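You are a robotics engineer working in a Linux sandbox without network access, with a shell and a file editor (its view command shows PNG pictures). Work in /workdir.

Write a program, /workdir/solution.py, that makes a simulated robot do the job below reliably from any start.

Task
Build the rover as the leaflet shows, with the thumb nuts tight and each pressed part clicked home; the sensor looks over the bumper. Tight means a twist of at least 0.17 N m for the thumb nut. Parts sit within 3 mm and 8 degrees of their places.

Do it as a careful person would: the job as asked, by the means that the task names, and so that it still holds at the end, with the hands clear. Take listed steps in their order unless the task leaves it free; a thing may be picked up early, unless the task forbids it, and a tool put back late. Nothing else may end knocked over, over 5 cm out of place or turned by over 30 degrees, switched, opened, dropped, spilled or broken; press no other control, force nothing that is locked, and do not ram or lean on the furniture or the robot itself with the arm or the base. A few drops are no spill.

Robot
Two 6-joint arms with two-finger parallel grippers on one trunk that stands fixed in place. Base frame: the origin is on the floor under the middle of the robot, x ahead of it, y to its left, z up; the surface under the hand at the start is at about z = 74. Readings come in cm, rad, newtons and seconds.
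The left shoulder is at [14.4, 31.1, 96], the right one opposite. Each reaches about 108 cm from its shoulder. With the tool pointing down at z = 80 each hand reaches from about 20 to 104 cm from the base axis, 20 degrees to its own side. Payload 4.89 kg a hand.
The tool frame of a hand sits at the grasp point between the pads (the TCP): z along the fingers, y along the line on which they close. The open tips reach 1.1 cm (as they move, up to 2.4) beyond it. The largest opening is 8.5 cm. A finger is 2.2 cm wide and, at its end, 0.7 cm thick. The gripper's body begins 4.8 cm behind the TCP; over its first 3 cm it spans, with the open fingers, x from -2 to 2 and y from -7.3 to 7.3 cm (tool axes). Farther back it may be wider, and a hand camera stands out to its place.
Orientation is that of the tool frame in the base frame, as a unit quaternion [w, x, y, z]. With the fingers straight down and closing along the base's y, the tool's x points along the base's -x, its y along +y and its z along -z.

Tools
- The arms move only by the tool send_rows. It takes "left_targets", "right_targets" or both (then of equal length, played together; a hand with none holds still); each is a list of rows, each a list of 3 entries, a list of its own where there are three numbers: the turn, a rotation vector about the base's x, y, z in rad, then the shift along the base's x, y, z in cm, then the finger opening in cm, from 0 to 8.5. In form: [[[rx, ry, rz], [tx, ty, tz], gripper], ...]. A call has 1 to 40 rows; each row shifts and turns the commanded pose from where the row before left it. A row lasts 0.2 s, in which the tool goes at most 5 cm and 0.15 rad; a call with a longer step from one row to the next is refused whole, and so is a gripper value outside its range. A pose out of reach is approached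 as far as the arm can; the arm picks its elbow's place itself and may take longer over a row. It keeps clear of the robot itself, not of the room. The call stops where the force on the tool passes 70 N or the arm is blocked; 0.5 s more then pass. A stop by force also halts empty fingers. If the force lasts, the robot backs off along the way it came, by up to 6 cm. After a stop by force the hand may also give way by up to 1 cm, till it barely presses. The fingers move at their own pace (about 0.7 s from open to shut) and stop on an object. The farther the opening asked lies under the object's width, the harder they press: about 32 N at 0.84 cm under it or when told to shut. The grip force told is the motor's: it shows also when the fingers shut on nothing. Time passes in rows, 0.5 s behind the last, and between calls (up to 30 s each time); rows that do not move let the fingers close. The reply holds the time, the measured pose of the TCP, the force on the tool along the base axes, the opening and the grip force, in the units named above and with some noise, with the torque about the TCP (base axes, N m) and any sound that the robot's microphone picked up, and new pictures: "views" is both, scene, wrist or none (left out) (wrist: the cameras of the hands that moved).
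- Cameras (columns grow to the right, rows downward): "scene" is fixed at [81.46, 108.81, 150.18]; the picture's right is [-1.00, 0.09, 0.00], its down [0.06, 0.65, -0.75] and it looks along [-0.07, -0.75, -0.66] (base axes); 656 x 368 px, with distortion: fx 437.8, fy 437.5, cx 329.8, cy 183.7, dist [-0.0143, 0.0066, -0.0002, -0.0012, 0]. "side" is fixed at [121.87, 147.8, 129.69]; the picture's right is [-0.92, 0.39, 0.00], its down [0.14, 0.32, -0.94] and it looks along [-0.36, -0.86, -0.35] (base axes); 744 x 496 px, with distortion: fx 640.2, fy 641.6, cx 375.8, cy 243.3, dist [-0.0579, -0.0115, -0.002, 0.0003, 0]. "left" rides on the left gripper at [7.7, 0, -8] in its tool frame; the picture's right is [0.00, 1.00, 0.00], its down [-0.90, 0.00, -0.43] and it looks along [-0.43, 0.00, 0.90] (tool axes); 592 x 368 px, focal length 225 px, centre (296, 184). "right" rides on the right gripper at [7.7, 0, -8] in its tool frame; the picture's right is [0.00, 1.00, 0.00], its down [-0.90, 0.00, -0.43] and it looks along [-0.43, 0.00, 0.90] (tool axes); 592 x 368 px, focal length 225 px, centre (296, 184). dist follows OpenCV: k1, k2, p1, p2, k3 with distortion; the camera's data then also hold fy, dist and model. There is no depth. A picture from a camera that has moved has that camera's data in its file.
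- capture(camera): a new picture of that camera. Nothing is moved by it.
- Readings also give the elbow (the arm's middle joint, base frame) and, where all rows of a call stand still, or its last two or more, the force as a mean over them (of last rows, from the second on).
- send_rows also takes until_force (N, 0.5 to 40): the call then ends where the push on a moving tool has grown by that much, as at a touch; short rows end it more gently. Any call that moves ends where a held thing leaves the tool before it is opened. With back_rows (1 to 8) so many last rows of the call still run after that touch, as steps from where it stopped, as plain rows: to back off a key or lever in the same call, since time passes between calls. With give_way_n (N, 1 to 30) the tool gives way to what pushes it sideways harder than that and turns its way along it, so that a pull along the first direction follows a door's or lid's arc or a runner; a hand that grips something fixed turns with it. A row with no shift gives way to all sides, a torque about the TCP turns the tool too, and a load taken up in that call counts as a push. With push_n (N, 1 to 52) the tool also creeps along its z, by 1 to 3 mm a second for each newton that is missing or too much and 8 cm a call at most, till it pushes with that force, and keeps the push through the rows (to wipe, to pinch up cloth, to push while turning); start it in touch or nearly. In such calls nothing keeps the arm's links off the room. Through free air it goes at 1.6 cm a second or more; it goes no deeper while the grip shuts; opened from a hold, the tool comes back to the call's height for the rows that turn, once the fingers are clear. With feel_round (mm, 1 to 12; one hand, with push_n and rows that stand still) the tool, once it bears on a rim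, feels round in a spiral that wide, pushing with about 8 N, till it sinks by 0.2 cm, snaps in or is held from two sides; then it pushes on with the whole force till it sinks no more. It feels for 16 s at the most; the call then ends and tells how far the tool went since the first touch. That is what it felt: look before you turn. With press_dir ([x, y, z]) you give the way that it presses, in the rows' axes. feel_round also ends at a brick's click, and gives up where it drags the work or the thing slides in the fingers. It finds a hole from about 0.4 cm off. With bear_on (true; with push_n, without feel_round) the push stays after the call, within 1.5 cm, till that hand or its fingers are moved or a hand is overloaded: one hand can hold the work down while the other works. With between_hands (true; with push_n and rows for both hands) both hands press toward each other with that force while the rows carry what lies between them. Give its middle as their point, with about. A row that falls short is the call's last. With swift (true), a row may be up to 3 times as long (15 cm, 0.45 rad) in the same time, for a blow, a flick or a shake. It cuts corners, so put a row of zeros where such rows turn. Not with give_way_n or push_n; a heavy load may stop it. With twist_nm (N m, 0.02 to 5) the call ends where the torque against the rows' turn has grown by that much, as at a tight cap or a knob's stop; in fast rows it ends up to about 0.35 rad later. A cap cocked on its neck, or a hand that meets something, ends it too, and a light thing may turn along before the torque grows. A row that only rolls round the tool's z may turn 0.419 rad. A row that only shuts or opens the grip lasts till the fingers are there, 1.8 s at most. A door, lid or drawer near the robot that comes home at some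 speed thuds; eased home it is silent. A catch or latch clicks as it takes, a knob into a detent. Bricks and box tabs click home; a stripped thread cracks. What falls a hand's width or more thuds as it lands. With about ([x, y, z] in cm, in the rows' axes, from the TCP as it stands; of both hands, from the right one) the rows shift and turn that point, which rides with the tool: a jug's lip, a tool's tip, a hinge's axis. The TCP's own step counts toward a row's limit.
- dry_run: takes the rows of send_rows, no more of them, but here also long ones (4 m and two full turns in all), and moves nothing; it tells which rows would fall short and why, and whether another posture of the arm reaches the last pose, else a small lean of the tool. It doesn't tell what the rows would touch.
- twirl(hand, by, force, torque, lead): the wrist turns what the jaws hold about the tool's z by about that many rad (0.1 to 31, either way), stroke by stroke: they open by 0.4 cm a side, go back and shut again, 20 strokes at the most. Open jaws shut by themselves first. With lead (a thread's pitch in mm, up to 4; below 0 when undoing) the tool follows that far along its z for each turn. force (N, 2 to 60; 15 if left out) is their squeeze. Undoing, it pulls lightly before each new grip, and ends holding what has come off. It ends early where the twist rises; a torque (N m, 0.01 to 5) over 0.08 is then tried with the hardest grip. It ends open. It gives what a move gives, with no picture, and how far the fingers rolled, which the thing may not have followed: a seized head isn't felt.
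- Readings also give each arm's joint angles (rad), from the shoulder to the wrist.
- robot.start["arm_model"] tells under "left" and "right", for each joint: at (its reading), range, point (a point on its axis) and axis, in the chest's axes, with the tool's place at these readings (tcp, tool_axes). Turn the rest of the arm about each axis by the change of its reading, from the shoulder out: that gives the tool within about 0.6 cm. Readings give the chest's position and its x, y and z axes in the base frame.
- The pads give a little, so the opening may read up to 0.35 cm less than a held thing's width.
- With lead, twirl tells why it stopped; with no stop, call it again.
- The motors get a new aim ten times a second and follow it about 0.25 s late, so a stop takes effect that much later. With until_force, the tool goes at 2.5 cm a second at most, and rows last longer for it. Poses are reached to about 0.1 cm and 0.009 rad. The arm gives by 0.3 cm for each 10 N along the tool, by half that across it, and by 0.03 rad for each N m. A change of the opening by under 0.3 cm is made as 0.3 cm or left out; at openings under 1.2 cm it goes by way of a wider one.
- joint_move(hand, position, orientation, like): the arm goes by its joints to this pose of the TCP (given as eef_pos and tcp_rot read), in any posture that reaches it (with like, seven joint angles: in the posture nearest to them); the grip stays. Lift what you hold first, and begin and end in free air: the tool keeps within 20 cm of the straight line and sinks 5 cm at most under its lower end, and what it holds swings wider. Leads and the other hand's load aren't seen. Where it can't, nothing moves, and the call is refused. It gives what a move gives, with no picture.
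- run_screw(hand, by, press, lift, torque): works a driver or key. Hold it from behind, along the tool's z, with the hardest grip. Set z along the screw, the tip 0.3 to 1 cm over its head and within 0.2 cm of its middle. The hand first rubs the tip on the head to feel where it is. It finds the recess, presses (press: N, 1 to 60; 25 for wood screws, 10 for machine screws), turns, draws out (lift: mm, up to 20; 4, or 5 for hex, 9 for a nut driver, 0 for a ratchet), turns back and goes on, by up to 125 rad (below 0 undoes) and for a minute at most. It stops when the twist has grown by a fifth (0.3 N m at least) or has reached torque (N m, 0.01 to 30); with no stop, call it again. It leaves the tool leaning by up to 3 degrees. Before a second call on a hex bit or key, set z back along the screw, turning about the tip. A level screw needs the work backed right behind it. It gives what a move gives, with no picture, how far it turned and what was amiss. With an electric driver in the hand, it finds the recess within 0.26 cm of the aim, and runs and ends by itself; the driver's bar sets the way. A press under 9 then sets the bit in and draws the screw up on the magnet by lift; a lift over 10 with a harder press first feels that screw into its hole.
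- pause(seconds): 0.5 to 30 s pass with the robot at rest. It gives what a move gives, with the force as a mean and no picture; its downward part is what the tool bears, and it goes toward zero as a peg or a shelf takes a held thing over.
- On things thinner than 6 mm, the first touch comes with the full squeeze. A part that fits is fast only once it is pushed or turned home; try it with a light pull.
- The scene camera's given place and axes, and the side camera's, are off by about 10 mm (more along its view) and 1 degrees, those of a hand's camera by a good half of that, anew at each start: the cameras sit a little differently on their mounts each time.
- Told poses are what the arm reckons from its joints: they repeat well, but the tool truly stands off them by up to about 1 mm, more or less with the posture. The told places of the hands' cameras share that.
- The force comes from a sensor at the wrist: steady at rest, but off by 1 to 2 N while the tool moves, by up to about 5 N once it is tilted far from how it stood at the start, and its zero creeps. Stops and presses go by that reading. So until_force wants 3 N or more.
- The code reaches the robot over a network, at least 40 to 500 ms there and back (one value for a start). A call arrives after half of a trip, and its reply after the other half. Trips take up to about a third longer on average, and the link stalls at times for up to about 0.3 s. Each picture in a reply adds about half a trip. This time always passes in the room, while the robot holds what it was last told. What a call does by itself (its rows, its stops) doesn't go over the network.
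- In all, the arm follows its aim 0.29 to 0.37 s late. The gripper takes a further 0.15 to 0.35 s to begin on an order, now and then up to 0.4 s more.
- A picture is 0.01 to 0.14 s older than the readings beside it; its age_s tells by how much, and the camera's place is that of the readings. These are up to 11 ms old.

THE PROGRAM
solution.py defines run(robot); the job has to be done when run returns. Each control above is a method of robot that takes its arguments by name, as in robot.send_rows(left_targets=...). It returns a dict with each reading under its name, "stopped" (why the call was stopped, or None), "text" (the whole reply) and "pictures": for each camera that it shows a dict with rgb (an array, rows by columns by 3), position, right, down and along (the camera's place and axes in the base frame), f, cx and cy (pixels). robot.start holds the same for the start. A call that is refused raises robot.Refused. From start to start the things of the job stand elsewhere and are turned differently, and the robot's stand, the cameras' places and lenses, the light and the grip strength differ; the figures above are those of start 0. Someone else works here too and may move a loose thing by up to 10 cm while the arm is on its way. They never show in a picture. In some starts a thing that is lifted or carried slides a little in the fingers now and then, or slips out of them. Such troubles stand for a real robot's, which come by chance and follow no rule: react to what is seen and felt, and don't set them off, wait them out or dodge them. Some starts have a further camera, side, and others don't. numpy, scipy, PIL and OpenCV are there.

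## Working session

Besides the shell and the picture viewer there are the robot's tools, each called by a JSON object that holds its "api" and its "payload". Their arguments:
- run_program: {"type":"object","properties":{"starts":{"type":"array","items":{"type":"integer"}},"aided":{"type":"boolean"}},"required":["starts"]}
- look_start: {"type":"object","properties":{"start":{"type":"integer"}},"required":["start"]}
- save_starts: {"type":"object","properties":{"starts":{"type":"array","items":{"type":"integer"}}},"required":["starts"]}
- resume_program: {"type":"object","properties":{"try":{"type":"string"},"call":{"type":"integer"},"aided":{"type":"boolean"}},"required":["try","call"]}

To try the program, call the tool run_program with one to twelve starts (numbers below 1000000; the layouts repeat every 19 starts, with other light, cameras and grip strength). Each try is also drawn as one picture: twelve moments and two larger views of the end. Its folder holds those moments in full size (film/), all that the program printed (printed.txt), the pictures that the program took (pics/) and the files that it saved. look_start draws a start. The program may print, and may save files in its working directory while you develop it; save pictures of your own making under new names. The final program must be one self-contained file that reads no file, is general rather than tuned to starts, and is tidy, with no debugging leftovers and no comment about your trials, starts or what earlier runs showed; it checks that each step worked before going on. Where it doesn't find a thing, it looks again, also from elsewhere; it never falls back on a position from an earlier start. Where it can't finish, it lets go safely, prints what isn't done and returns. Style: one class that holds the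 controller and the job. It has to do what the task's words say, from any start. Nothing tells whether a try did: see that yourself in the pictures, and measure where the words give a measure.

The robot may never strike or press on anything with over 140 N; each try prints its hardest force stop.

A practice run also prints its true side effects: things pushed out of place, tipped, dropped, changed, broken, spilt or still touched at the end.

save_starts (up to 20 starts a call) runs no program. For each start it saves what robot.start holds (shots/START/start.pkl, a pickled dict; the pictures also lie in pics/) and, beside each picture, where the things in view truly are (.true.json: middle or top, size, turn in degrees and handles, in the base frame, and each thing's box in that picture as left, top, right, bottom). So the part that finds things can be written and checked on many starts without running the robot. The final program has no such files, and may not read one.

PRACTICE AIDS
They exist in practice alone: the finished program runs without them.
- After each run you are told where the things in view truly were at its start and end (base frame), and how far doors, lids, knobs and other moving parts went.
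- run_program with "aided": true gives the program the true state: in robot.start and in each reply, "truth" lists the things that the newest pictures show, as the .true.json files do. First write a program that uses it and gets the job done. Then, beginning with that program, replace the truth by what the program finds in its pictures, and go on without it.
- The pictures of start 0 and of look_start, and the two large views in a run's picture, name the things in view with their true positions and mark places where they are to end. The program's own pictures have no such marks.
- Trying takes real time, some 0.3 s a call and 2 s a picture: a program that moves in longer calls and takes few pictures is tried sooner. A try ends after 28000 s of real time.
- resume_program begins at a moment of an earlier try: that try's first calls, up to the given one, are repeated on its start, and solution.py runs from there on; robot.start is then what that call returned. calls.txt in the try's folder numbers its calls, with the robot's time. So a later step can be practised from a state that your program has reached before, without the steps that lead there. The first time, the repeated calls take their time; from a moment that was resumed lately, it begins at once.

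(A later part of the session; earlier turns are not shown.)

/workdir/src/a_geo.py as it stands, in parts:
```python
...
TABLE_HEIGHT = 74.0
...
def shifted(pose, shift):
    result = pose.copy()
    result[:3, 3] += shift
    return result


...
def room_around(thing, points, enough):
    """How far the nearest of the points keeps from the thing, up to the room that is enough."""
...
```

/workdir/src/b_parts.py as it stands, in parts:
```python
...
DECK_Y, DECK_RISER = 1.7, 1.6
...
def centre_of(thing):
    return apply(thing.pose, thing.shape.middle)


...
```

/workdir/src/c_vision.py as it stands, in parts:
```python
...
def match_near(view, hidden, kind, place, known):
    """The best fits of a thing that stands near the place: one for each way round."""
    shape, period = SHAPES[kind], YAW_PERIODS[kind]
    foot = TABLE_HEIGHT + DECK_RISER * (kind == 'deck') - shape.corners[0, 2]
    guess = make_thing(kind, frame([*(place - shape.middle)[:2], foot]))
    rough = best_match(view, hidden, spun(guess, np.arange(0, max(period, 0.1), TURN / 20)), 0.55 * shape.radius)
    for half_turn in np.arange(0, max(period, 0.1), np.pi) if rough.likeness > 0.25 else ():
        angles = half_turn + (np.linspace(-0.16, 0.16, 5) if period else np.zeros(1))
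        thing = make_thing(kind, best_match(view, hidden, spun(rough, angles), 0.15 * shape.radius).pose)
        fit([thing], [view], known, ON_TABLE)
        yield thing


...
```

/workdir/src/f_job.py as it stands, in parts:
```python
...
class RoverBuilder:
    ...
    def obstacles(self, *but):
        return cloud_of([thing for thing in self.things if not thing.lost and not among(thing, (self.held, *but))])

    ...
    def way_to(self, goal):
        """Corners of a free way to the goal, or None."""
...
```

```bash
cd /workdir && sed -n 330,620p src/f_job.py; cat dev/hooks.py
```

```text
    def let_go(self):
        """Open the fingers a little and draw back."""
        part, self.held = self.held, None
        part.pose = self.tool() @ part.in_hand
        self.set_fingers(part.grip.release)
        self.go(backed(self.tool(), 4.5), stride=1.5)

    def free_places(self, part):
        """Spots of bare table for the part that the upright hand reaches, the handiest first."""
        spots = SHOULDERS['left'] * [1, 1, 0] + TABLE_HEIGHT * Z + square(86, 58)
        reach = np.linalg.norm(spots[:, :2] - SHOULDERS['left'][:2], axis=1)
        spots = spots[(reach > 45) & (reach < 86)]
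        around = spots[:, None] + square(6, 4)
        table = np.zeros(around.shape[:2], bool)
        for view in self.overviews:
            pixels = project(view, around)
            table |= within(view, pixels, 0) & (tint(view, BLUE, pixels) > 0.5)
        cloud = self.obstacles()
        spots = [spot for spot in spots[table.all(1)]
                 if np.linalg.norm((cloud - spot)[:, :2], axis=1).min() > max(part.shape.radius + 1.5, 5)]
        ends = np.array([centre_of(part), centre_of(self.rover[0])])
        return sorted(spots, key=lambda spot: np.linalg.norm(ends - spot, axis=1).sum())

    def landing_pose(self, spot, yaw):
        """The tool pose at which the held part, as upright as may be, or a finger meets the table."""
        part = self.held
        tool = pointing(yaw, landing(part.kind, part.in_hand)[0])
        tool = shifted(tool, spot - centre_of(placed(part, tool @ part.in_hand)))
        gripper = Record(shape=gripper_shape(part.grip.release), pose=tool)
        return shifted(tool, -min(above_table(placed(part, tool @ part.in_hand)), above_table(gripper) - 0.1) * Z)

    def set_down(self, target=None):
        """Put the held part on the table, where a grip from straight above can take it to the target."""
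        part, cloud = self.held, self.obstacles()
        part.in_hand = righted(part.kind, part.in_hand, -Z) if part.kind == 'wheel' else part.in_hand
        self.measure_load(self.look())
        for spot in self.free_places(part)[:40]:
            costs = {yaw: grip_cost(shifted(self.landing_pose(spot, yaw), 0.3 * Z), part.grip.release, cloud, 0.5)
                     for yaw in np.arange(12) * TURN / 12}
            for yaw in sorted((yaw for yaw in costs if costs[yaw] < np.inf), key=costs.get):
                tool = self.landing_pose(spot, yaw)
                rest = placed(part, righted(part.kind, tool @ part.in_hand, Z))
                handy = target is None or rest.pose[2, 2] < 0.98 or seating_grips(rest, target, cloud)
                if handy and self.way_to(shifted(tool, 2 * Z)):
                    self.travel(shifted(tool, 2 * Z))
                    self.measure_load(self.look())
                    tool = self.landing_pose(spot, yaw)
                    self.go(shifted(tool, 0.8 * Z))
                    self.move(shifted(tool, -0.2 * Z), stride=0.1, until_force=3.5)
                    self.let_go()
                    part.pose = righted(part.kind, part.pose, Z)
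                    part.lost = part.pose[2, 2] < 0.9
                    part.pose = grounded(placed(part, levelled(part)))
                    return
        raise RuntimeError(f'there is no room to set the {part.kind} down')

    def fetch(self, step):
        """Get the part into the hand, gripped so that it can go to its place."""
        part, target = step.part, self.target(step)
        for _ in range(8):
            self.find_lost()
            cloud = self.obstacles(part)
            grips = seating_grips(part, target, cloud)
            grip = grips[0] if grips else carrying_grip(part, cloud)
            if grip is None:
                part.lost = True
                raise RuntimeError(f'the {part.kind} is out of reach')
            if self.pick(part, grip):
                if grips:
                    part.in_hand = part.in_hand @ grip.pose @ inverse(grips[1].pose)
                    return
                self.set_down(target)
        raise RuntimeError(f'the {part.kind} could not be taken up')

    # -------------------------------------------------------------------------------- assembling

    def target(self, step):
        return self.all_of(step.base)[0].pose @ step.place

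    def line_up(self, step, offset, hover=0.0):
        """Hold the part exactly at this offset from its place; gives the tool pose for the place."""
        part = self.held
        for _ in range(4):
            above = shifted(self.target(step) @ inverse(part.in_hand), offset + hover * Z)
            if distance(above, self.aim['left']) > 1:
                self.travel(shifted(above, 1.5 * Z))
            self.go(above, stride=0.5)
            view = self.look()
            self.measure_load(view)
            if not self.track_rover(view):
                self.locate_rover()
                continue
            tool = self.target(step) @ inverse(part.in_hand)
            if distance(shifted(tool, offset + hover * Z), above) < 0.3:
                self.go(shifted(tool, offset), stride=0.5)
                return tool
        raise RuntimeError(f'the {part.kind} could not be lined up')

    def sink_to(self, height):
        """Lower the hand till it bears; tells whether it got down to this height."""
        self.move(shifted(self.aim['left'], (height - 0.4 - self.tool()[2, 3]) * Z), stride=0.2, until_force=5)
        return self.tool()[2, 3] < height + 0.25

    def lower_into_place(self, step):
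        """Lower the held part into its place, feeling for the way if it catches."""
        for _ in range(3):
            seat = self.line_up(step, (step.entry + 0.5) * Z)[2, 3]
            height = seat + THREAD_LENGTH * (step.kind == 'nut')
            if self.sink_to(height):
                return
            for force, options in ((7, {}), (10, {'feel_round': 4})):
                self.push(force, **options)
                self.push(1, rows=2)
                if self.sink_to(height):
                    return
            self.go(shifted(self.aim['left'], (seat + step.entry + 0.5 - self.tool()[2, 3]) * Z), stride=0.5)
        raise RuntimeError(f'the {step.kind} would not go into its place')

    def slide_onto_shaft(self, step):
        """Slide the held wheel along its motor's shaft till it bears."""
        for _ in range(3):
            out = self.target(step)[:3, 0]
            tool = self.line_up(step, (step.entry + 0.5) * out, hover=4.0)
            self.move(shifted(tool, -0.15 * out), stride=0.1, until_force=8)
            if (self.tool() - tool)[:3, 3] @ out < 0.4:
                return
            self.go(shifted(tool, (step.entry + 0.5) * out), stride=0.3)
            self.go(shifted(self.aim['left'], 4 * Z), stride=1.0)
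        raise RuntimeError('the wheel would not go onto its shaft')

    def press(self, step, forces):
        """Press harder and harder till the part clicks or the fingers slide."""
        height = self.tool()[2, 3]
        for force in forces:
            if not step.fast and height - self.tool()[2, 3] < 0.25:
                self.push(force)
        self.push(1)

    def press_home(self, step):
        """Press on the part with shut fingers; on the controller, behind its buttons."""
        top = apply(self.target(step), [0, 0.4 * (step.kind == 'controller'), step.part.shape.corners[-1, 2]])
        cloud = self.obstacles(step.part)
        tool = min((shifted(pointing(yaw), top + finger_tip(0) * Z) for yaw in np.arange(12) * TURN / 12),
                   key=lambda tool: grip_cost(tool, 0, cloud, 0.1))
        self.travel(shifted(tool, 3 * Z))
        self.set_fingers(0)
        self.move(shifted(tool, -0.5 * Z), stride=0.25, until_force=5)
        self.press(step, (30, 45))
        self.go(shifted(tool, 3 * Z), stride=1.5)

    def squeeze_home(self, step):
        """Squeeze the wheel against the back of its motor: one finger on its cap, the other between the motors."""
        back = self.target(step) @ frame((0.35 - abs(step.place[0, 3]), 0, 0.6))
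        cloud = self.obstacles(step.part, *self.rover)
        tool = min((back @ frame((8.1 / 2, 0, finger_tip(7.4))) @ pointing(s * TURN / 4) for s in SIDES),
                   key=lambda tool: grip_cost(tool, 8.1, cloud, 0.1))
        self.opening['left'] = 8.1
        self.travel(shifted(tool, 2 * Z))
        if not self.move(tool, stride=0.2, until_force=5):
            self.set_fingers(5.5)
            self.set_fingers(8.1)
        self.go(shifted(tool, 4 * Z), stride=1.5)

    def screw_down(self, step):
        """Run the nut down its thread and tighten it."""
        faces, nut = PINCHES['nut'][0], shifted(self.target(step), THREAD_LENGTH * Z)
        grip = min((grip for base in faces.frames for grip in grips_of(faces, base, faces.seating)),
                   key=lambda grip: abs(posture('left', nut @ grip.pose).roll - FIRST_ROLL))
        tool = nut @ grip.pose
        self.opening['left'] = grip.opening
        self.travel(shifted(tool, 2 * Z))
        for _ in range(6):
            self.go(tool, stride=0.4)
            stopped = self.call('twirl', hand='left', by=31, lead=THREAD_PITCH_MM, torque=0.07)['stopped']
            self.aim['left'] = self.tool()
            if self.gap() < grip.width - 0.6:
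                raise RuntimeError('the nut came off its stud')
            if stopped and self.tighten(grip):
                step.fast = True
                break
            tool = shifted(tool, self.tool()[:3, 3] - tool[:3, 3])
        self.go(backed(self.tool(), 4.5), stride=1.5)

    def twist(self):
        return -float(np.dot(self.readings['left_wrist_torque'], self.tool()[:3, 2]))

    def tighten(self, grip):
        """Turn the nut on in small steps, bearing down on it a little; tells whether it came tight."""
        twists = [self.twist()]
        self.set_fingers(0)
        self.push(5, rows=3)
        while twists[-1] - twists[0] < TIGHT_NM and (len(twists) < 5 or twists[-1] > twists[-5] + 0.03):
            self.move(self.aim['left'] @ frame(turn=0.08 * Z))
            twists.append(self.twist())
        self.push(1, rows=2)
        self.set_fingers(grip.opening)
        return max(twists) - twists[0] > TIGHT_NM - 0.03

    def put_in(self, step):
        """Bring the part to its place and let go of it there."""
        self.fetch(step)
        if step.kind == 'wheel':
            self.slide_onto_shaft(step)
        else:
            self.lower_into_place(step)
            if step.pressed:
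                self.press(step, (20, 30, 38))
        self.let_go()

    def install(self, step, again):
        """Take one step of the leaflet, or what is left of it, and check the result."""
        slack = {'nut': THREAD_LENGTH + 0.3, 'wheel': 0.45}.get(step.kind, 0.3)
        nearby = again and distance(step.part.pose, self.target(step)) < 12
        if not step.fast and not (nearby and self.sits(step, slack)):
            step.part.lost |= again
            self.put_in(step)
            if not step.fast and not self.sits(step, slack):
                raise RuntimeError(f'the {step.kind} does not sit in its place')
        if step.pressed or step.kind == 'nut':
            if not step.fast:
                {'wheel': self.squeeze_home, 'nut': self.screw_down}.get(step.kind, self.press_home)(step)
            if not step.fast:
                raise RuntimeError(f'the {step.kind} did not come fast')
            if not self.sits(step):
                raise RuntimeError(f'the {step.kind} is fast, but not seen in its place')

    def get_clear(self):
        """Draw the hand back, and put down whatever it holds."""
        self.aim['left'] = self.tool()
        if not self.held:
            self.set_fingers(min(self.gap() + 0.6, 8.5))
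        self.move(backed(self.tool(), 5), stride=1.0, until_force=15)
        if self.held:
            self.set_down()
        self.set_fingers(8.5)

    def carry_out(self, step):
        """Do a step, recovering from setbacks."""
        self.step = step
        loose = [part for part in self.all_of(step.kind) if not among(part, self.rover)]
        step.part = min(loose, key=lambda part: np.linalg.norm(part.pose[:3, 3] - SHOULDERS['left']))
        for attempt in range(ATTEMPTS):
            try:
                if attempt:
                    self.get_clear()
                    self.locate_rover()
                self.install(step, again=attempt > 0)
                self.rover.append(step.part)
                return
            except RuntimeError as setback:
                print(f'Setback: {setback}.')
        raise RuntimeError(f'the {step.kind} could not be fitted')

    def withdraw(self):
        """Leave the hand empty, open and well away from the table."""
        try:
            self.get_clear()
        except RuntimeError:
            if self.held:
                self.move(shifted(self.aim['left'], -20 * Z), stride=0.5, until_force=5)
                self.let_go()
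        self.go(drawn_in('left', shifted(self.aim['left'], (105 - self.aim['left'][2, 3]) * Z), 25))

    def build(self):
        try:
            self.survey()
            while self.steps:
                self.carry_out(self.steps[0])
                self.steps.pop(0)
            print('The rover is built.')
        except RuntimeError as trouble:
            print(f'Stopped, as {trouble}. Not done: {", ".join(step.kind for step in self.steps)}.')
        try:
            self.withdraw()
        except RuntimeError as trouble:
            print(f'The hand could not be withdrawn: {trouble}.')


def run(robot):
    RoverBuilder(robot).build()


# ================================================================ development hooks
import pickle as _pk, time as _time, os as _os, traceback as _tb, glob as _glob
np.set_printoptions(precision=2, suppress=True, linewidth=200)
_W = {}; _T0 = _time.time(); _LOG = open('log.txt', 'a'); _N = {'call': 0, 'snap': 0}
def log(*a):
    print(*a, file=_LOG, flush=True)
def _p(T): return f'{T[:3,3]} r{np.degrees(turn_of(T)).round(1)}'
_B = RoverBuilder
_SKIP = {'stopped', 'text', 't', 'pictures', 'truth', 'taken', 'chest position', 'chest axes'}
_call0 = _B.call
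def _call(self, control, **k):
    w0 = _time.time(); r = _call0(self, control, **k); _N['call'] += 1; _W[control] = _W.get(control, 0) + _time.time() - w0
    if control == 'capture':
        cam = k['camera']; p = dict(r['pictures'][cam]); p['truth'] = r.get('truth')
        p.update(mount=self.mount, gap=self.gap(), things=[(t.kind, t.pose) for t in self.things], held=None if not self.held else ([t is self.held for t in self.things].index(True), self.held.in_hand))
        p['jpg'] = cv2.imencode('.png', p.pop('rgb'))[1]
        _pk.dump(p, open(f"s{_N['call']:04d}.pkl", 'wb')); log(f"  #{_N['call']} look")
    else:
        h = 'right' if 'right_targets' in k or k.get('hand') == 'right' else 'left'
        extra = {a: b for a, b in r.items() if a not in _SKIP and not a.startswith(('left_', 'right_')) and 'joints allow' not in a}
        extra = {a[-22:]: b for a, b in extra.items() if not a.startswith('stopped in')}
        opts = {a: b for a, b in k.items() if not a.endswith('targets')}
        rows = k.get(h + '_targets', [])
        log(f"  #{_N['call']} t{r.get('t')} {control[:5]} {h[0]} n{len(rows)} {np.sum([x[1] for x in rows],0) if rows else ''} {opts or ''} -> {r[h+'_eef_pos']} F{np.array(r[h+'_contact_force']).round(1)} M{np.array(r[h+'_wrist_torque'])} g{r[h+'_finger_gap']}/{r[h+'_grip_force']}", extra or '', 'STOP ' + r['stopped'][29:90] if r['stopped'] else '')
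    return r
_B.call = _call
def _wrap(name, before=None, after=None):
    f = getattr(_B, name, None)
    if f is None: return
    def g(self, *a, **k):
        m = before(self, *a, **k) if before else None
        r = f(self, *a, **k)
        if after: after(self, m, r, *a, **k)
        return r
    setattr(_B, name, g)
def _moved(self, m, r, goal, hand='left', *a, **k):
    T = self.tool(hand); e = T[:3, 3] - goal[:3, 3]
    log(f'      err {e} {turn_of(T @ inverse(goal)).round(3).tolist()}')
if VERBOSE: _wrap('move', None, _moved)
_FIT = {}
_fit0 = fit
def fit(things, *a, **k):
    before = things[0].pose; _fit0(things, *a, **k); _FIT.update(sup=things[0].support, d=inverse(before) @ things[0].pose)
def _f(): return f"sup{_FIT['sup']:.2f} d {_p(_FIT['d'])}"
_wrap('shows', None, lambda s, m, r, t, *a, **k: log(f' shows {t.kind} {r} {_f()}'))
_wrap('measure_load', lambda s, *a: s.held.in_hand, lambda s, m, r, *a: log(f' load {s.held.kind} sup{s.held.support:.2f} d {(s.held.in_hand - m)[:3,3]} r{np.degrees(turn_of(s.held.in_hand @ inverse(m))).round(1)}'))
_wrap('track_rover', None, lambda s, m, r, *a, **k: log(f' track {r} {_f()}', k or ''))
_TW = []
_wrap('twist', None, lambda s, m, r: _TW.append(r))
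_wrap('tighten', lambda s, *a: _TW.clear(), lambda s, m, r, *a: log(f' TIGHTEN {r} {np.array(_TW) - _TW[0]} grip{s.readings["left_grip_force"]}'))
_print = print
def print(*a, **k):
    _print(*a, **k)
    if 'file' not in k: log(' PRINT', *a)
_wrap('pick', lambda s, p, g: log(f' pick {p.kind} at {p.pose[:3,3]} up{p.pose[2,2]:.2f} w{g.width} lean{np.degrees(lean_of(p.pose @ g.pose)):.0f} spare{posture("left", p.pose @ g.pose).spare:.1f} roll{posture("left", p.pose @ g.pose).roll:.1f}'))
_wrap('find_lost', lambda s: [log(f' LOST {t.kind} {t.pose[:3,3]}') for t in s.things if t.lost])
_fs0 = find_stray
def find_stray(kind, views, known, near):
    r = _fs0(kind, views, known, near); log(f' STRAY {kind} near {near} views{len(views)}', r and f'{centre_of(r)} up{r.pose[2,2]:.2f} low{above_table(r):.2f} like{r.likeness:.2f}'); return r
_wrap('sits', None, lambda s, m, r, st, *a: log(f' SITS {st.kind} {r} {_f()} fast {st.fast}'))
_wrap('press_home', lambda s, *a: log(' FINGERTIPS'))
def _surveyed(s, *a):
    log('mount', _p(s.mount))
    for t in s.things: log(f'   {t.kind} {t.pose[:3,3]} {np.degrees(heading(t.pose[:3,0])):.0f} like{getattr(t,"likeness",0):.2f} sup{getattr(t,"support",0):.2f}')
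_wrap('survey', None, _surveyed)
def _save(s, tag):
    d = {k: v for k, v in vars(s).items() if k not in ('robot', 'readings', 'survey')}
    d['overviews'] = [Record(**{k: v for k, v in vars(o).items() if k not in ('rgb', 'opponent', 'depth')}) for o in d['overviews']]
    _pk.dump((d, _N['call']), open(f'state_{tag}.pkl', 'wb')); log(f"== {tag} after call {_N['call']} cpu {_time.process_time():.0f} wall {_time.time() - _T0:.0f}")
_wrap('carry_out', lambda s, st: _save(s, f'{19 - len(s.steps):02d}_{st.kind}'))
_wrap('build', None, lambda s, m, r: _save(s, 'end'))
def restore(robot, path):
    b = _B(robot); d, n = _pk.load(open(_glob.glob('/workdir/runs/' + path)[0], 'rb')); _N['call'] = n
    steps = b.steps; vars(b).update(d); b.steps = steps[-len(d['steps']):]
    for t in b.things: t.shape = SHAPES[t.kind]
    b.survey = lambda: None
    return b
```

```bash
cd /workdir && python3 - <<'E'
import re
p='src/c_vision.py'; s=open(p).read()
s=s.replace("""    foot = TABLE_HEIGHT + DECK_RISER * (kind == 'deck') - shape.corners[0, 2]
""","""    foot = TABLE_HEIGHT + {'deck': DECK_RISER, 'wheel': shape.corners[-1, 2]}.get(kind, 0)
""")
open(p,'w').write(s)
E
grep -h -A3 "^mount" runs/019_start19/log.txt runs/018_start20/log.txt | cut -c1-150; cat dev/drop.py; cat /tmp/d.py; cat dev/lib.py; cat dev/build.py; cat dev/lg; nproc
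```

```text
mount [ 0.27  0.26 -0.77] r[ 0.2 -0.3  0.9]
   chassis [82.66 34.27 72.78] -110 like0.84 sup0.18
   leaflet [99.32 26.79 74.  ] -128 like0.00 sup0.83
   deck [73.5  9.6 75.6] -152 like0.64 sup0.52
--
mount [-0.86  0.07  0.53] r[-0.2  0.2  0.1]
   chassis [83.28 30.93 74.  ] -142 like0.89 sup0.64
   leaflet [102.31  13.33  74.  ] -124 like0.00 sup0.64
   deck [71.55 14.52 75.6 ] -142 like0.78 sup0.64
def drop_test(b, kinds):
    for kind, forced in kinds:
        part = min(b.all_of(kind), key=lambda t: t.pose[0, 3]); b.step = Record(part=part, pressed=False)
        _save(b, f'drop_{kind}{int(forced)}')
        try:
            for _ in range(3):
                b.find_lost()
                if b.pick(part, carrying_grip(part, b.obstacles(part))): break
            cloud = b.obstacles()
            spots = [s for s in b.free_places(part) if np.linalg.norm(s[:2] - (6, 42)) < 78]
            spot = max(spots, key=lambda s: min(np.linalg.norm((cloud - s)[:, :2], axis=1).min(), 13) - 0.02 * np.linalg.norm(s[:2] - (62, 8)))
            out = outward('left', spot)
            if forced:
                part.in_hand = righted(kind, part.in_hand, -Z)
                l0 = landing(kind, part.in_hand)[0]
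                tool = shifted(pointing(out + 2.4, -1.1 if l0 > -.3 else .6), spot + 5 * Z)
                b.travel(tool); b.held = None; b.set_fingers(8.5); b.go(backed(tool, 5))
            else:
                tool = shifted(pointing(out, landing(kind, part.in_hand)[0]), spot + 9 * Z); d = along(out)
                b.travel(shifted(tool, -12 * d)); b.held = None
                b.call('send_rows', left_targets=[[[0, 0, 0], (2.5 * d).tolist(), float(b.opening['left'] if k < 2 else 8.5)] for k in range(7)])
                b.opening['left'] = 8.5; b.aim['left'] = b.tool()
            part.pose, part.lost = b.tool() @ part.in_hand, True
            log(' DROPPED', kind, 'spot', spot)
            for _ in range(4):
                b.find_lost()
                if part.pose[2, 2] > 0.98: break
                g = carrying_grip(part, b.obstacles(part))
                if g is None: raise RuntimeError('no grip')
                if b.pick(part, g): b.set_down(); part.lost = True
            log(' RESULT', kind, part.pose[:3, 3], part.pose[2, 2].round(2))
        except RuntimeError as e:
            print(kind, 'trouble', e)
            try: b.get_clear()
            except RuntimeError as e: print('again', e)
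            part.lost = False
def run(robot):
    b = RoverBuilder(robot); b.survey(); b.survey = lambda: None
    for where, kinds in DROPS:
        if np.linalg.norm(b.things[0].pose[:2, 3] - where) < 0.5:
            return drop_test(b, kinds)
    b.build()
DROPS=[((80.5,27.1),[('spacer',0),('antenna',0),('beacon',0),('sensor',0),('clip',0),('nut',0),('motor',0),('wheel',0)]),
       ((81.6,26.1),[('beacon',1),('sensor',1),('clip',1),('controller',1),('nut',1),('motor',1),('battery',1),('bumper',1)])]
import glob,pickle,sys,time,json,os
def src(*names): return ''.join(open(f).read() for n in names for f in sorted(glob.glob(f'/workdir/src/{n}*.py')))
exec(compile(src(*os.environ.get('PARTS','a b c d e').split()),'src','exec'))
np.set_printoptions(precision=3,suppress=True,linewidth=170)
def load(run,pat='*'): return [pickle.load(open(f,'rb')) for f in sorted(glob.glob(f'/workdir/runs/{run}/snap{pat}.pkl'))]
def overlay(view,things,others=(),box=None,sc=3,gamma=.75):
    es=[e for e in (expected_edges(view,t,list(things)+list(others)) for t in things) if len(e.points)]
    if box is None: box=(0,0,*view.size)
    elif isinstance(box,int):
        p=es[0].pixels; lo=np.maximum(p.min(0)-box,0).astype(int); hi=(p.max(0)+box).astype(int); box=(*lo,*hi)
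    im=np.clip(view.rgb[box[1]:box[3],box[0]:box[2],::-1],0,255); im=(255*(im/255)**gamma).astype(np.uint8)
    if sc>20: sc=sc/max(im.shape[:2])
    im=cv2.resize(im,None,fx=sc,fy=sc,interpolation=cv2.INTER_CUBIC)
    for e in es:
        search_edges(e,2); w=(e.score*np.exp(-.5*(e.place/.8)**2)).max(1)
        for p,k in zip(e.pixels,w):
            cv2.circle(im,tuple((((p-box[:2]+.5)*sc-.5)*16).astype(int)),14,(0,255,0) if k>.2 else (0,0,255),-1,cv2.LINE_AA,4)
    return im
def tile(ims,cols,path='/tmp/a.png'):
    h=max(i.shape[0] for i in ims); w=max(i.shape[1] for i in ims)
    ims=[cv2.copyMakeBorder(i,0,h-i.shape[0],0,w-i.shape[1],0) for i in ims]
    while len(ims)%cols: ims.append(np.zeros_like(ims[0]))
    cv2.imwrite(path,np.vstack([np.hstack(ims[i:i+cols]) for i in range(0,len(ims),cols)]))
KIND={'rover chassis':'chassis','gear motor':'motor','rover battery':'battery','spacer':'spacer','rover deck':'deck','motor clip':'clip','rover wheel':'wheel','bumper':'bumper','thumb nut':'nut'}
def true_things(truth):
    out=[]
    for t in truth:
        k=KIND[t['name']]; x,y,z=t['centre']; yaw=np.radians(t['yaw']); z0=t['foot_top_z'][0]
        T=upright(x,y,z0,yaw)
        if k=='chassis': T=T@frame((0,-.35,0))
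        if k=='wheel': T=upright(x,y,z,yaw+np.pi/2)
        out.append(make_thing(k,T))
    return out
import sys,glob
# build.py [final | script.py] 
s=''.join(open(f).read() for f in sorted(glob.glob('/workdir/src/[a-z]_*.py')))
if sys.argv[1:]!=['final']:
    s+='\nVERBOSE=%s\n'%('-v' in sys.argv)+open('/workdir/dev/hooks.py').read()
    for f in sys.argv[1:]:
        if f.endswith('.py'): s+='\n'+open(f).read()
open('/workdir/solution.py','w').write(s); compile(s,'s','exec')
#!/bin/bash
# short log: touches, sounds, fits
grep -E "${2:-until_force': 5|push_n': ([2-9]|1[0-9])|heard|^ [a-zA-Z]|==|twirl|rror}" /workdir/runs/$1*/log.txt | sed -e 's/send_ l //; s/ STOP : the force on the tool changed.*/ TOUCH/; s/M\[[^]]*\] //; s/  */ /g' | cut -c1-${3:-200}
2
```

```bash
cd /workdir && python3 - <<'E'
p='src/f_job.py'; s=open(p).read()
s=s.replace("""        cloud = self.obstacles()
        spots = [spot for spot in spots[table.all(1)]
                 if np.linalg.norm((cloud - spot)[:, :2], axis=1).min() > max(part.shape.radius + 1.5, 5)]
        ends = np.array([centre_of(part), centre_of(self.rover[0])])
""","""        cloud = self.obstacles()
        spots = [spot for spot in spots[table.all(1)] if np.linalg.norm((cloud - spot)[:, :2], axis=1).min() > 5]
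        ends = np.array([centre_of(part), centre_of(self.rover[0])])
""")
s=s.replace("""                if handy and self.way_to(shifted(tool, 2 * Z)):""","""                if handy and room_around(rest, cloud, 2) > 1.5 and self.way_to(shifted(tool, 2 * Z)):""")
open(p,'w').write(s)
E
python3 dev/build.py dev/drop.py /tmp/d.py
```

```text
(no output)
```

{"api": "run_program", "payload": {"starts": [19,24,28,35,26,37]}}

```text
start 19: the program ran to its end; ended at 1278 s after 495 calls; force stops 0; side effects: none; picture: runs/020_start19/film.png
truly, at the start (base frame, cm): rover chassis middle [82.7, 34.1, 77.4], turned -110.0 degrees; gear motor middle [94.0, 44.2, 75.2], turned 45.0 degrees; gear motor middle [100.0, 42.1, 75.2], turned 25.0 degrees; rover battery middle [105.6, 60.3, 75.1], turned -142.0 degrees; spacer middle [70.2, 27.2, 75.8], turned -119.0 degrees; spacer middle [63.1, 30.2, 75.8], turned -102.0 degrees; spacer middle [65.8, 19.4, 75.8], turned -105.0 degrees; rover deck middle [73.5, 9.7, 76.3], turned -152.0 degrees; motor clip middle [93.7, 54.7, 75.5], turned -135.0 degrees; rover wheel middle [112.0, 52.5, 77.6], turned -57.0 degrees; motor clip middle [88.6, 49.9, 75.5], turned -134.0 degrees; rover wheel middle [107.2, 49.8, 77.6], turned -57.0 degrees; bumper middle [84.8, 55.6, 75.1], turned -143.0 degrees; thumb nut middle [50.5, 19.6, 74.6], turned -167.0 degrees; thumb nut middle [52.9, 10.6, 74.6], turned -155.0 degrees; thumb nut middle [44.8, 14.6, 74.6], turned -106.0 degrees
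truly, at the end (base frame, cm): rover chassis middle [82.9, 34.3, 77.4], turned -111.0 degrees; gear motor middle [84.0, 38.2, 76.8], turned 69.0 degrees; gear motor middle [81.1, 30.6, 76.8], turned 69.0 degrees; rover battery middle [86.9, 32.7, 76.5], turned 70.0 degrees; spacer middle [90.2, 31.4, 77.2], turned -140.0 degrees; spacer middle [79.9, 40.3, 77.2], turned -132.0 degrees; spacer middle [76.6, 31.7, 77.2], turned -125.0 degrees; rover deck middle [84.2, 33.7, 79.8], turned -111.0 degrees; motor clip middle [81.0, 30.2, 77.0], turned -111.0 degrees; rover wheel middle [85.1, 41.1, 76.8], turned -20.0 degrees; motor clip middle [84.1, 38.6, 77.0], turned -110.0 degrees; rover wheel middle [80.0, 27.7, 76.8], turned -20.0 degrees; bumper middle [75.5, 37.0, 76.6], turned -111.0 degrees; thumb nut middle [76.6, 31.7, 80.0], turned 174.0 degrees; thumb nut middle [90.2, 31.5, 80.0], turned -150.0 degrees; thumb nut middle [79.9, 40.3, 80.0], turned -105.0 degrees
The rover is built.

start 24: the program ran to its end; ended at 1335 s after 476 calls; force stops 0; side effects: none; picture: runs/020_start24/film.png
truly, at the start (base frame, cm): rover chassis middle [81.8, 32.7, 77.4], turned -139.0 degrees; gear motor middle [95.1, 27.9, 75.2], turned 35.0 degrees; gear motor middle [99.1, 36.5, 75.2], turned 58.0 degrees; rover battery middle [102.2, 58.8, 75.1], turned -111.0 degrees; spacer middle [63.5, 35.4, 75.8], turned -122.0 degrees; spacer middle [56.9, 27.8, 75.8], turned -103.0 degrees; spacer middle [60.3, 30.5, 75.8], turned -151.0 degrees; rover deck middle [70.6, 16.8, 76.3], turned -124.0 degrees; motor clip middle [92.7, 39.3, 75.5], turned -142.0 degrees; rover wheel middle [112.6, 56.3, 77.6], turned -38.0 degrees; motor clip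 middle [86.6, 43.3, 75.5], turned -99.0 degrees; rover wheel middle [108.8, 52.1, 77.6], turned -38.0 degrees; bumper middle [86.4, 53.0, 75.1], turned -121.0 degrees; thumb nut middle [52.9, 18.5, 74.6], turned -131.0 degrees; thumb nut middle [49.1, 14.7, 74.6], turned -140.0 degrees; thumb nut middle [41.9, 14.1, 74.6], turned -133.0 degrees
truly, at the end (base frame, cm): rover chassis middle [81.6, 32.7, 77.4], turned -139.0 degrees; gear motor middle [84.4, 35.7, 76.8], turned 38.0 degrees; gear motor middle [78.4, 30.3, 76.8], turned 41.0 degrees; rover battery middle [84.5, 29.5, 76.5], turned -139.0 degrees; spacer middle [86.7, 26.9, 77.2], turned -173.0 degrees; spacer middle [81.9, 39.5, 77.2], turned -154.0 degrees; spacer middle [74.8, 33.5, 77.2], turned 157.0 degrees; rover deck middle [82.4, 31.7, 79.8], turned -138.0 degrees; motor clip middle [78.0, 30.0, 77.0], turned -138.0 degrees; rover wheel middle [86.7, 37.7, 76.8], turned -49.0 degrees; motor clip middle [84.7, 36.0, 77.0], turned -138.0 degrees; rover wheel middle [76.0, 28.2, 76.8], turned 131.0 degrees; bumper middle [76.4, 38.6, 76.6], turned -139.0 degrees; thumb nut middle [86.8, 26.8, 80.0], turned -141.0 degrees; thumb nut middle [74.9, 33.4, 80.0], turned -148.0 degrees; thumb nut middle [81.8, 39.5, 80.0], turned -122.0 degrees
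The rover is built.

start 28: the program ran to its end; ended at 1329 s after 540 calls; force stops 0; side effects: none; picture: runs/020_start28/film.png
truly, at the start (base frame, cm): rover chassis middle [83.1, 27.1, 77.4], turned -153.0 degrees; gear motor middle [97.7, 32.4, 75.2], turned 19.0 degrees; gear motor middle [102.4, 42.5, 75.2], turned 59.0 degrees; rover battery middle [100.8, 59.2, 75.1], turned -160.0 degrees; spacer middle [64.8, 32.0, 75.8], turned -155.0 degrees; spacer middle [62.7, 24.0, 75.8], turned -118.0 degrees; spacer middle [54.9, 24.7, 75.8], turned -125.0 degrees; rover deck middle [69.0, 14.1, 76.3], turned -126.0 degrees; motor clip middle [94.9, 48.0, 75.5], turned -122.0 degrees; rover wheel middle [112.4, 55.2, 77.6], turned -32.0 degrees; motor clip middle [87.4, 49.9, 75.5], turned -138.0 degrees; rover wheel middle [109.1, 50.6, 77.6], turned -32.0 degrees; bumper middle [84.0, 55.3, 75.1], turned -126.0 degrees; thumb nut middle [51.3, 18.5, 74.6], turned -157.0 degrees; thumb nut middle [57.4, 18.9, 74.6], turned -145.0 degrees; thumb nut middle [43.4, 7.9, 74.6], turned -154.0 degrees
truly, at the end (base frame, cm): rover chassis middle [83.4, 27.2, 77.4], turned -155.0 degrees; gear motor middle [86.9, 29.2, 76.8], turned 24.0 degrees; gear motor middle [79.6, 25.8, 76.8], turned 29.0 degrees; rover battery middle [85.3, 23.2, 76.5], turned -155.0 degrees; spacer middle [86.7, 20.1, 77.2], turned 131.0 degrees; spacer middle [77.1, 29.7, 77.2], turned -165.0 degrees; spacer middle [85.5, 33.6, 77.2], turned -178.0 degrees; rover deck middle [84.0, 25.9, 79.8], turned -155.0 degrees; motor clip middle [79.2, 25.6, 77.0], turned -155.0 degrees; rover wheel middle [89.7, 30.6, 76.8], turned -63.0 degrees; motor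 clip middle [87.3, 29.4, 77.0], turned -155.0 degrees; rover wheel middle [76.8, 24.4, 76.8], turned 115.0 degrees; bumper middle [80.1, 34.3, 76.6], turned -155.0 degrees; thumb nut middle [77.1, 29.7, 80.0], turned -171.0 degrees; thumb nut middle [86.7, 20.1, 80.0], turned -160.0 degrees; thumb nut middle [85.5, 33.6, 80.0], turned -153.0 degrees
Setback: the antenna would not go into its place.
The rover is built.

start 35: the program ran to its end; ended at 1461 s after 582 calls; force stops 0; side effects: none; picture: runs/020_start35/film.png
truly, at the start (base frame, cm): rover chassis middle [85.6, 29.7, 77.4], turned -121.0 degrees; gear motor middle [96.6, 42.9, 75.2], turned 57.0 degrees; gear motor middle [102.0, 35.5, 75.2], turned 48.0 degrees; rover battery middle [100.3, 59.8, 75.1], turned -99.0 degrees; spacer middle [65.0, 28.3, 75.8], turned -126.0 degrees; spacer middle [66.2, 36.2, 75.8], turned -148.0 degrees; spacer middle [55.7, 27.3, 75.8], turned -159.0 degrees; rover deck middle [70.7, 17.8, 76.3], turned -131.0 degrees; motor clip middle [95.4, 49.8, 75.5], turned -132.0 degrees; rover wheel middle [111.2, 56.1, 77.6], turned -19.0 degrees; motor clip middle [88.1, 43.3, 75.5], turned -158.0 degrees; rover wheel middle [109.0, 50.9, 77.6], turned -19.0 degrees; bumper middle [88.5, 55.6, 75.1], turned -136.0 degrees; thumb nut middle [50.1, 20.1, 74.6], turned -150.0 degrees; thumb nut middle [46.0, 15.2, 74.6], turned -118.0 degrees; thumb nut middle [42.7, 9.8, 74.6], turned -142.0 degrees
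truly, at the end (base frame, cm): rover chassis middle [85.7, 29.8, 77.4], turned -119.0 degrees; gear motor middle [87.4, 33.4, 76.8], turned 57.0 degrees; gear motor middle [83.5, 26.5, 76.8], turned 64.0 degrees; rover battery middle [89.6, 27.7, 76.5], turned -120.0 degrees; spacer middle [92.6, 26.0, 77.2], turned -146.0 degrees; spacer middle [79.2, 28.3, 77.2], turned 175.0 degrees; spacer middle [83.7, 36.2, 77.2], turned 173.0 degrees; rover deck middle [87.0, 29.2, 79.8], turned -119.0 degrees; motor clip middle [83.2, 26.1, 77.0], turned 61.0 degrees; rover wheel middle [88.9, 36.1, 76.8], turned -29.0 degrees; motor clip middle [87.6, 33.9, 77.0], turned -119.0 degrees; rover wheel middle [82.0, 23.8, 76.8], turned 150.0 degrees; bumper middle [78.9, 33.7, 76.6], turned -120.0 degrees; thumb nut middle [92.6, 26.0, 80.0], turned -152.0 degrees; thumb nut middle [83.6, 36.3, 80.0], turned -121.0 degrees; thumb nut middle [79.1, 28.2, 80.0], turned -137.0 degrees
Setback: the clip slipped out of the fingers.
Setback: the spacer would not go into its place.
Setback: the nut slipped out of the fingers.
The rover is built.

start 26: the program ran to its end; ended at 751 s after 340 calls; force stops 0; side effects: rover aerial on the floor; picture: runs/020_start26/film.png
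truly, at the start (base frame, cm): rover chassis middle [80.8, 26.9, 77.4], turned -123.0 degrees; gear motor middle [96.7, 44.7, 75.2], turned 24.0 degrees; gear motor middle [100.0, 34.1, 75.2], turned 16.0 degrees; rover battery middle [96.1, 57.1, 75.1], turned -128.0 degrees; spacer middle [69.9, 39.0, 75.8], turned -129.0 degrees; spacer middle [63.2, 35.0, 75.8], turned -148.0 degrees; spacer middle [58.5, 28.4, 75.8], turned -133.0 degrees; rover deck middle [67.9, 14.7, 76.3], turned -143.0 degrees; motor clip middle [83.2, 46.9, 75.5], turned -128.0 degrees; rover wheel middle [110.7, 56.5, 77.6], turned -28.0 degrees; motor clip middle [75.0, 44.8, 75.5], turned -147.0 degrees; rover wheel middle [107.8, 51.7, 77.6], turned -28.0 degrees; bumper middle [88.9, 58.0, 75.1], turned -141.0 degrees; thumb nut middle [51.4, 20.2, 74.6], turned -107.0 degrees; thumb nut middle [47.6, 13.8, 74.6], turned -130.0 degrees; thumb nut middle [47.6, -0.7, 74.6], turned -101.0 degrees
truly, at the end (base frame, cm): rover chassis middle [80.8, 26.9, 77.4], turned -123.0 degrees; gear motor middle [49.2, 12.1, 75.2], turned -146.0 degrees; gear motor middle [100.0, 34.1, 75.2], turned 16.0 degrees; rover battery middle [96.1, 57.1, 75.1], turned -128.0 degrees; spacer middle [69.9, 39.0, 75.8], turned -129.0 degrees; spacer middle [63.2, 35.0, 75.8], turned -148.0 degrees; spacer middle [59.3, -8.6, 75.8], turned -176.0 degrees; rover deck middle [67.9, 14.7, 76.3], turned -143.0 degrees; motor clip middle [83.2, 46.9, 75.5], turned -128.0 degrees; rover wheel middle [110.7, 56.5, 77.6], turned -28.0 degrees; motor clip middle [47.9, -8.6, 75.5], turned 130.0 degrees; rover wheel middle [35.5, 2.5, 75.7], turned -53.0 degrees; bumper middle [88.9, 58.0, 75.1], turned -141.0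 degrees; thumb nut middle [51.4, 20.2, 74.6], turned -107.0 degrees; thumb nut middle [35.1, 5.0, 74.6], turned -158.0 degrees; thumb nut middle [47.6, -0.7, 74.6], turned -101.0 degrees
antenna trouble the antenna was not found again
beacon trouble no grip

start 37: the program ran to its end; ended at 647 s after 318 calls; force stops 0; side effects: none; picture: runs/020_start37/film.png
truly, at the start (base frame, cm): rover chassis middle [81.9, 25.9, 77.4], turned -123.0 degrees; gear motor middle [94.6, 42.3, 75.2], turned 45.0 degrees; gear motor middle [101.8, 40.2, 75.2], turned 62.0 degrees; rover battery middle [98.9, 58.6, 75.1], turned -132.0 degrees; spacer middle [62.7, 34.9, 75.8], turned -109.0 degrees; spacer middle [60.7, 29.5, 75.8], turned -99.0 degrees; spacer middle [52.1, 24.5, 75.8], turned -147.0 degrees; rover deck middle [68.7, 17.8, 76.3], turned -135.0 degrees; motor clip middle [86.6, 40.2, 75.5], turned -150.0 degrees; rover wheel middle [107.6, 54.4, 77.6], turned -44.0 degrees; motor clip middle [92.6, 33.3, 75.5], turned -160.0 degrees; rover wheel middle [103.5, 50.6, 77.6], turned -44.0 degrees; bumper middle [94.1, 61.4, 75.1], turned -144.0 degrees; thumb nut middle [58.8, 14.9, 74.6], turned -158.0 degrees; thumb nut middle [50.9, 20.1, 74.6], turned -141.0 degrees; thumb nut middle [44.4, 14.2, 74.6], turned -157.0 degrees
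truly, at the end (base frame, cm): rover chassis middle [81.9, 25.9, 77.4], turned -123.0 degrees; gear motor middle [59.2, -4.0, 75.2], turned -127.0 degrees; gear motor middle [101.8, 40.2, 75.2], turned 62.0 degrees; rover battery middle [77.4, 4.2, 75.1], turned -31.0 degrees; spacer middle [62.7, 34.9, 75.8], turned -109.0 degrees; spacer middle [60.7, 29.5, 75.8], turned -99.0 degrees; spacer middle [52.1, 24.5, 75.8], turned -147.0 degrees; rover deck middle [67.0, 12.2, 76.3], turned -72.0 degrees; motor clip middle [83.7, 43.7, 74.9], turned 102.0 degrees; rover wheel middle [107.6, 54.4, 77.6], turned -44.0 degrees; motor clip middle [92.6, 33.3, 75.5], turned -160.0 degrees; rover wheel middle [103.5, 50.6, 77.6], turned -44.0 degrees; bumper middle [53.2, 8.2, 75.1], turned -77.0 degrees; thumb nut middle [58.8, 14.8, 74.6], turned -156.0 degrees; thumb nut middle [50.9, 20.1, 74.6], turned -141.0 degrees; thumb nut middle [61.7, 4.4, 74.6], turned -153.0 degrees
```

View /workdir/runs/020_start19/film.png

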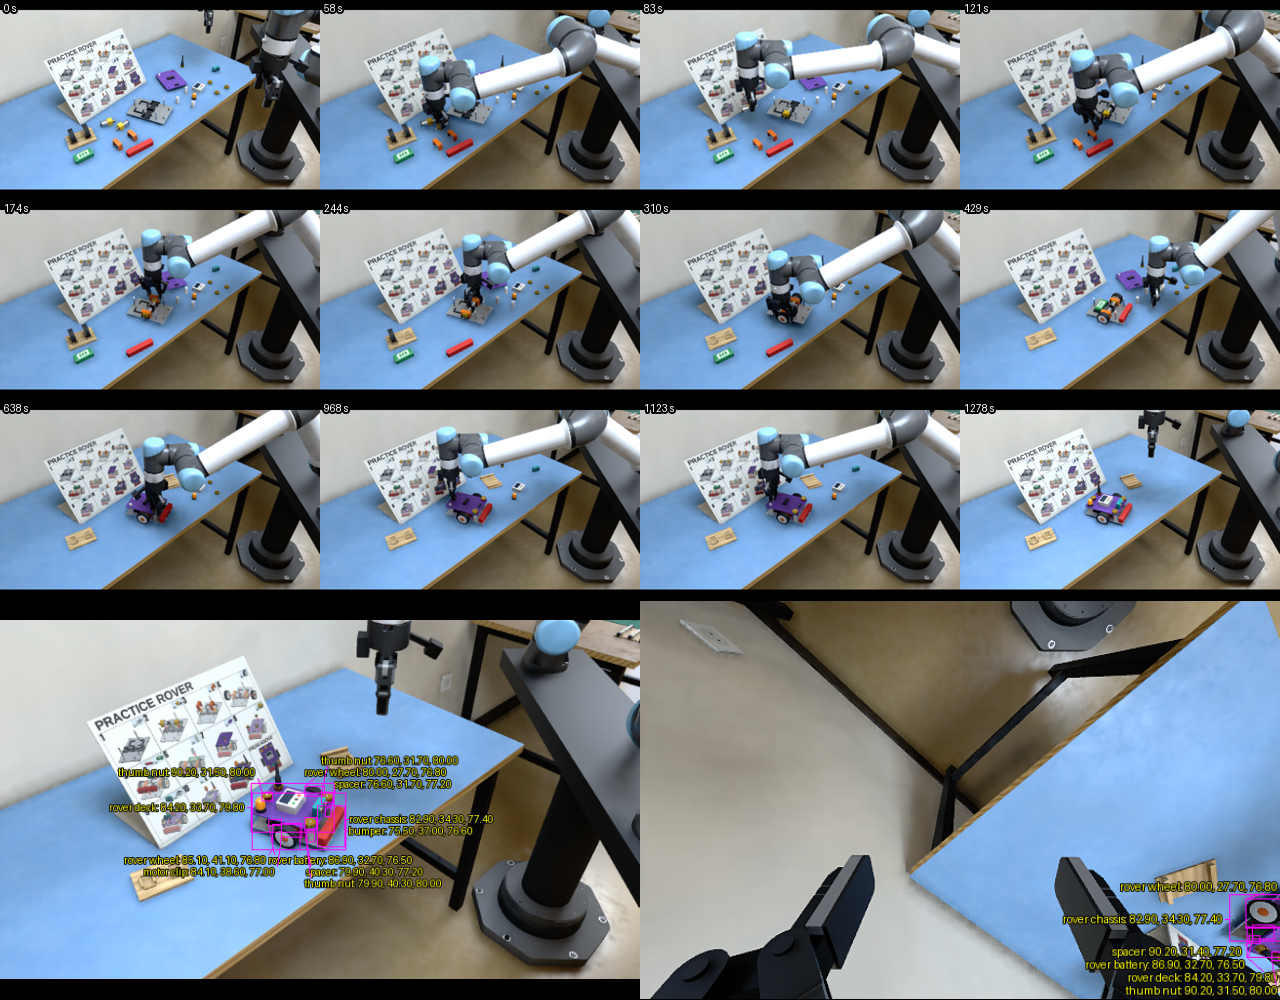

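```bash
cd /workdir; cp -r src src_bak2; for s in 19 24 28 35; do echo "--- $s"; grep -E "TIGHTEN|FINGERTIPS|PRINT|LOST|STRAY|SITS.*(False |sensor|controller|beacon|antenna)" runs/020_start$s/log.txt | cut -c1-140; done; ls runs/020_start19/film
```

```text
--- 19
 TIGHTEN True [0.   0.09 0.11 0.16 0.18 0.27] grip0.0
 TIGHTEN True [0.   0.11 0.12 0.15 0.17 0.23] grip0.0
 TIGHTEN True [0.   0.1  0.13 0.16 0.09 0.18 0.18 0.25] grip0.0
 SITS sensor True sup0.48 d [-0.02 -0.01  0.12] r[ 1.3  0.3 -0.3] fast True
 SITS controller True sup0.82 d [ 0.02 -0.02  0.07] r[0.1 0.2 0.2] fast True
 SITS beacon True sup0.61 d [ 0.04 -0.01  0.03] r[0.2 0.5 0. ] fast True
 SITS antenna True sup0.53 d [0.02 0.01 0.01] r[ 0.5  0.1 -0. ] fast True
 PRINT The rover is built.
--- 24
 TIGHTEN True [0.   0.07 0.1  0.09 0.11 0.16 0.17 0.25] grip0.1
 TIGHTEN True [0.   0.09 0.1  0.11 0.16 0.17 0.2  0.2  0.3 ] grip0.0
 TIGHTEN True [0.   0.11 0.09 0.12 0.16 0.2  0.25] grip0.1
 SITS sensor True sup0.41 d [-0.02 -0.01  0.04] r[ 0.1 -0.1 -0. ] fast True
 SITS controller True sup0.74 d [0.02 0.01 0.  ] r[ 0.3 -0.1  0.3] fast True
 SITS beacon True sup0.68 d [ 0.05 -0.01 -0.03] r[-0.8 -0.3  0. ] fast True
 SITS antenna True sup0.51 d [ 0.06 -0.07  0.04] r[-0.1  0.2  0. ] fast True
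 PRINT The rover is built.
--- 28
 TIGHTEN True [0.   0.08 0.11 0.12 0.17 0.18 0.23 0.28] grip0.0
 TIGHTEN True [0.   0.09 0.08 0.14 0.15 0.22 0.24] grip0.0
 TIGHTEN True [0.   0.11 0.11 0.17 0.22 0.23] grip0.0
 SITS sensor True sup0.57 d [-0.02 -0.04  0.04] r[-0.2  0.2  0.3] fast True
 SITS controller True sup0.87 d [ 0.01 -0.01 -0.01] r[ 0.3  0.1 -0.1] fast True
 SITS beacon True sup0.66 d [ 0.07 -0.03  0.06] r[-0.4 -0.1  0. ] fast True
 PRINT Setback: the antenna would not go into its place.
 LOST antenna [67.82 28.41 74.  ]
 STRAY antenna near [67.82 28.41 75.  ] views3 [67.89 28.44 77.8 ] up1.00 low-0.00 like0.93
 SITS antenna True sup0.55 d [ 0.07 -0.06  0.14] r[0.4 0.4 0. ] fast True
 PRINT The rover is built.
--- 35
 PRINT Setback: the clip slipped out of the fingers.
 LOST clip [90.54 40.54 80.84]
 STRAY clip near [90.54 40.54 75.  ] views3 [91.83 44.06 74.95] up0.03 low-0.00 like0.63
 PRINT Setback: the spacer would not go into its place.
 LOST spacer [88.96 43.5  74.  ]
 STRAY spacer near [88.96 43.5  75.  ] views3 [89.11 43.5  75.8 ] up1.00 low-0.00 like0.87
 TIGHTEN True [0.   0.1  0.12 0.12 0.04 0.15 0.16 0.21 0.21 0.26] grip0.0
 TIGHTEN True [0.   0.11 0.16 0.17 0.25] grip0.2
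 PRINT Setback: the nut slipped out of the fingers.
 LOST nut [50.08 20.18 82.35]
 STRAY nut near [50.08 20.18 75.  ] views3 [49.74 20.22 74.6 ] up1.00 low-0.00 like0.55
 TIGHTEN True [0.   0.11 0.13 0.14 0.2  0.24] grip0.2
 SITS sensor True sup0.40 d [-0.02 -0.02  0.14] r[ 0.9 -0.1 -0.1] fast True
 SITS controller True sup0.76 d [ 0.1  -0.    0.05] r[ 0.1 -0.8 -0.1] fast True
 SITS beacon True sup0.58 d [ 0.03  0.   -0.02] r[-0.1 -0.  -0. ] fast True
 SITS antenna True sup0.46 d [ 0.02 -0.   -0.09] r[-0.2 -0.2 -0. ] fast True
 PRINT The rover is built.
00_0s.png
01_58s.png
02_83s.png
03_121s.png
04_174s.png
05_244s.png
06_310s.png
07_429s.png
08_638s.png
09_968s.png
10_1123s.png
11_1278s.png
```

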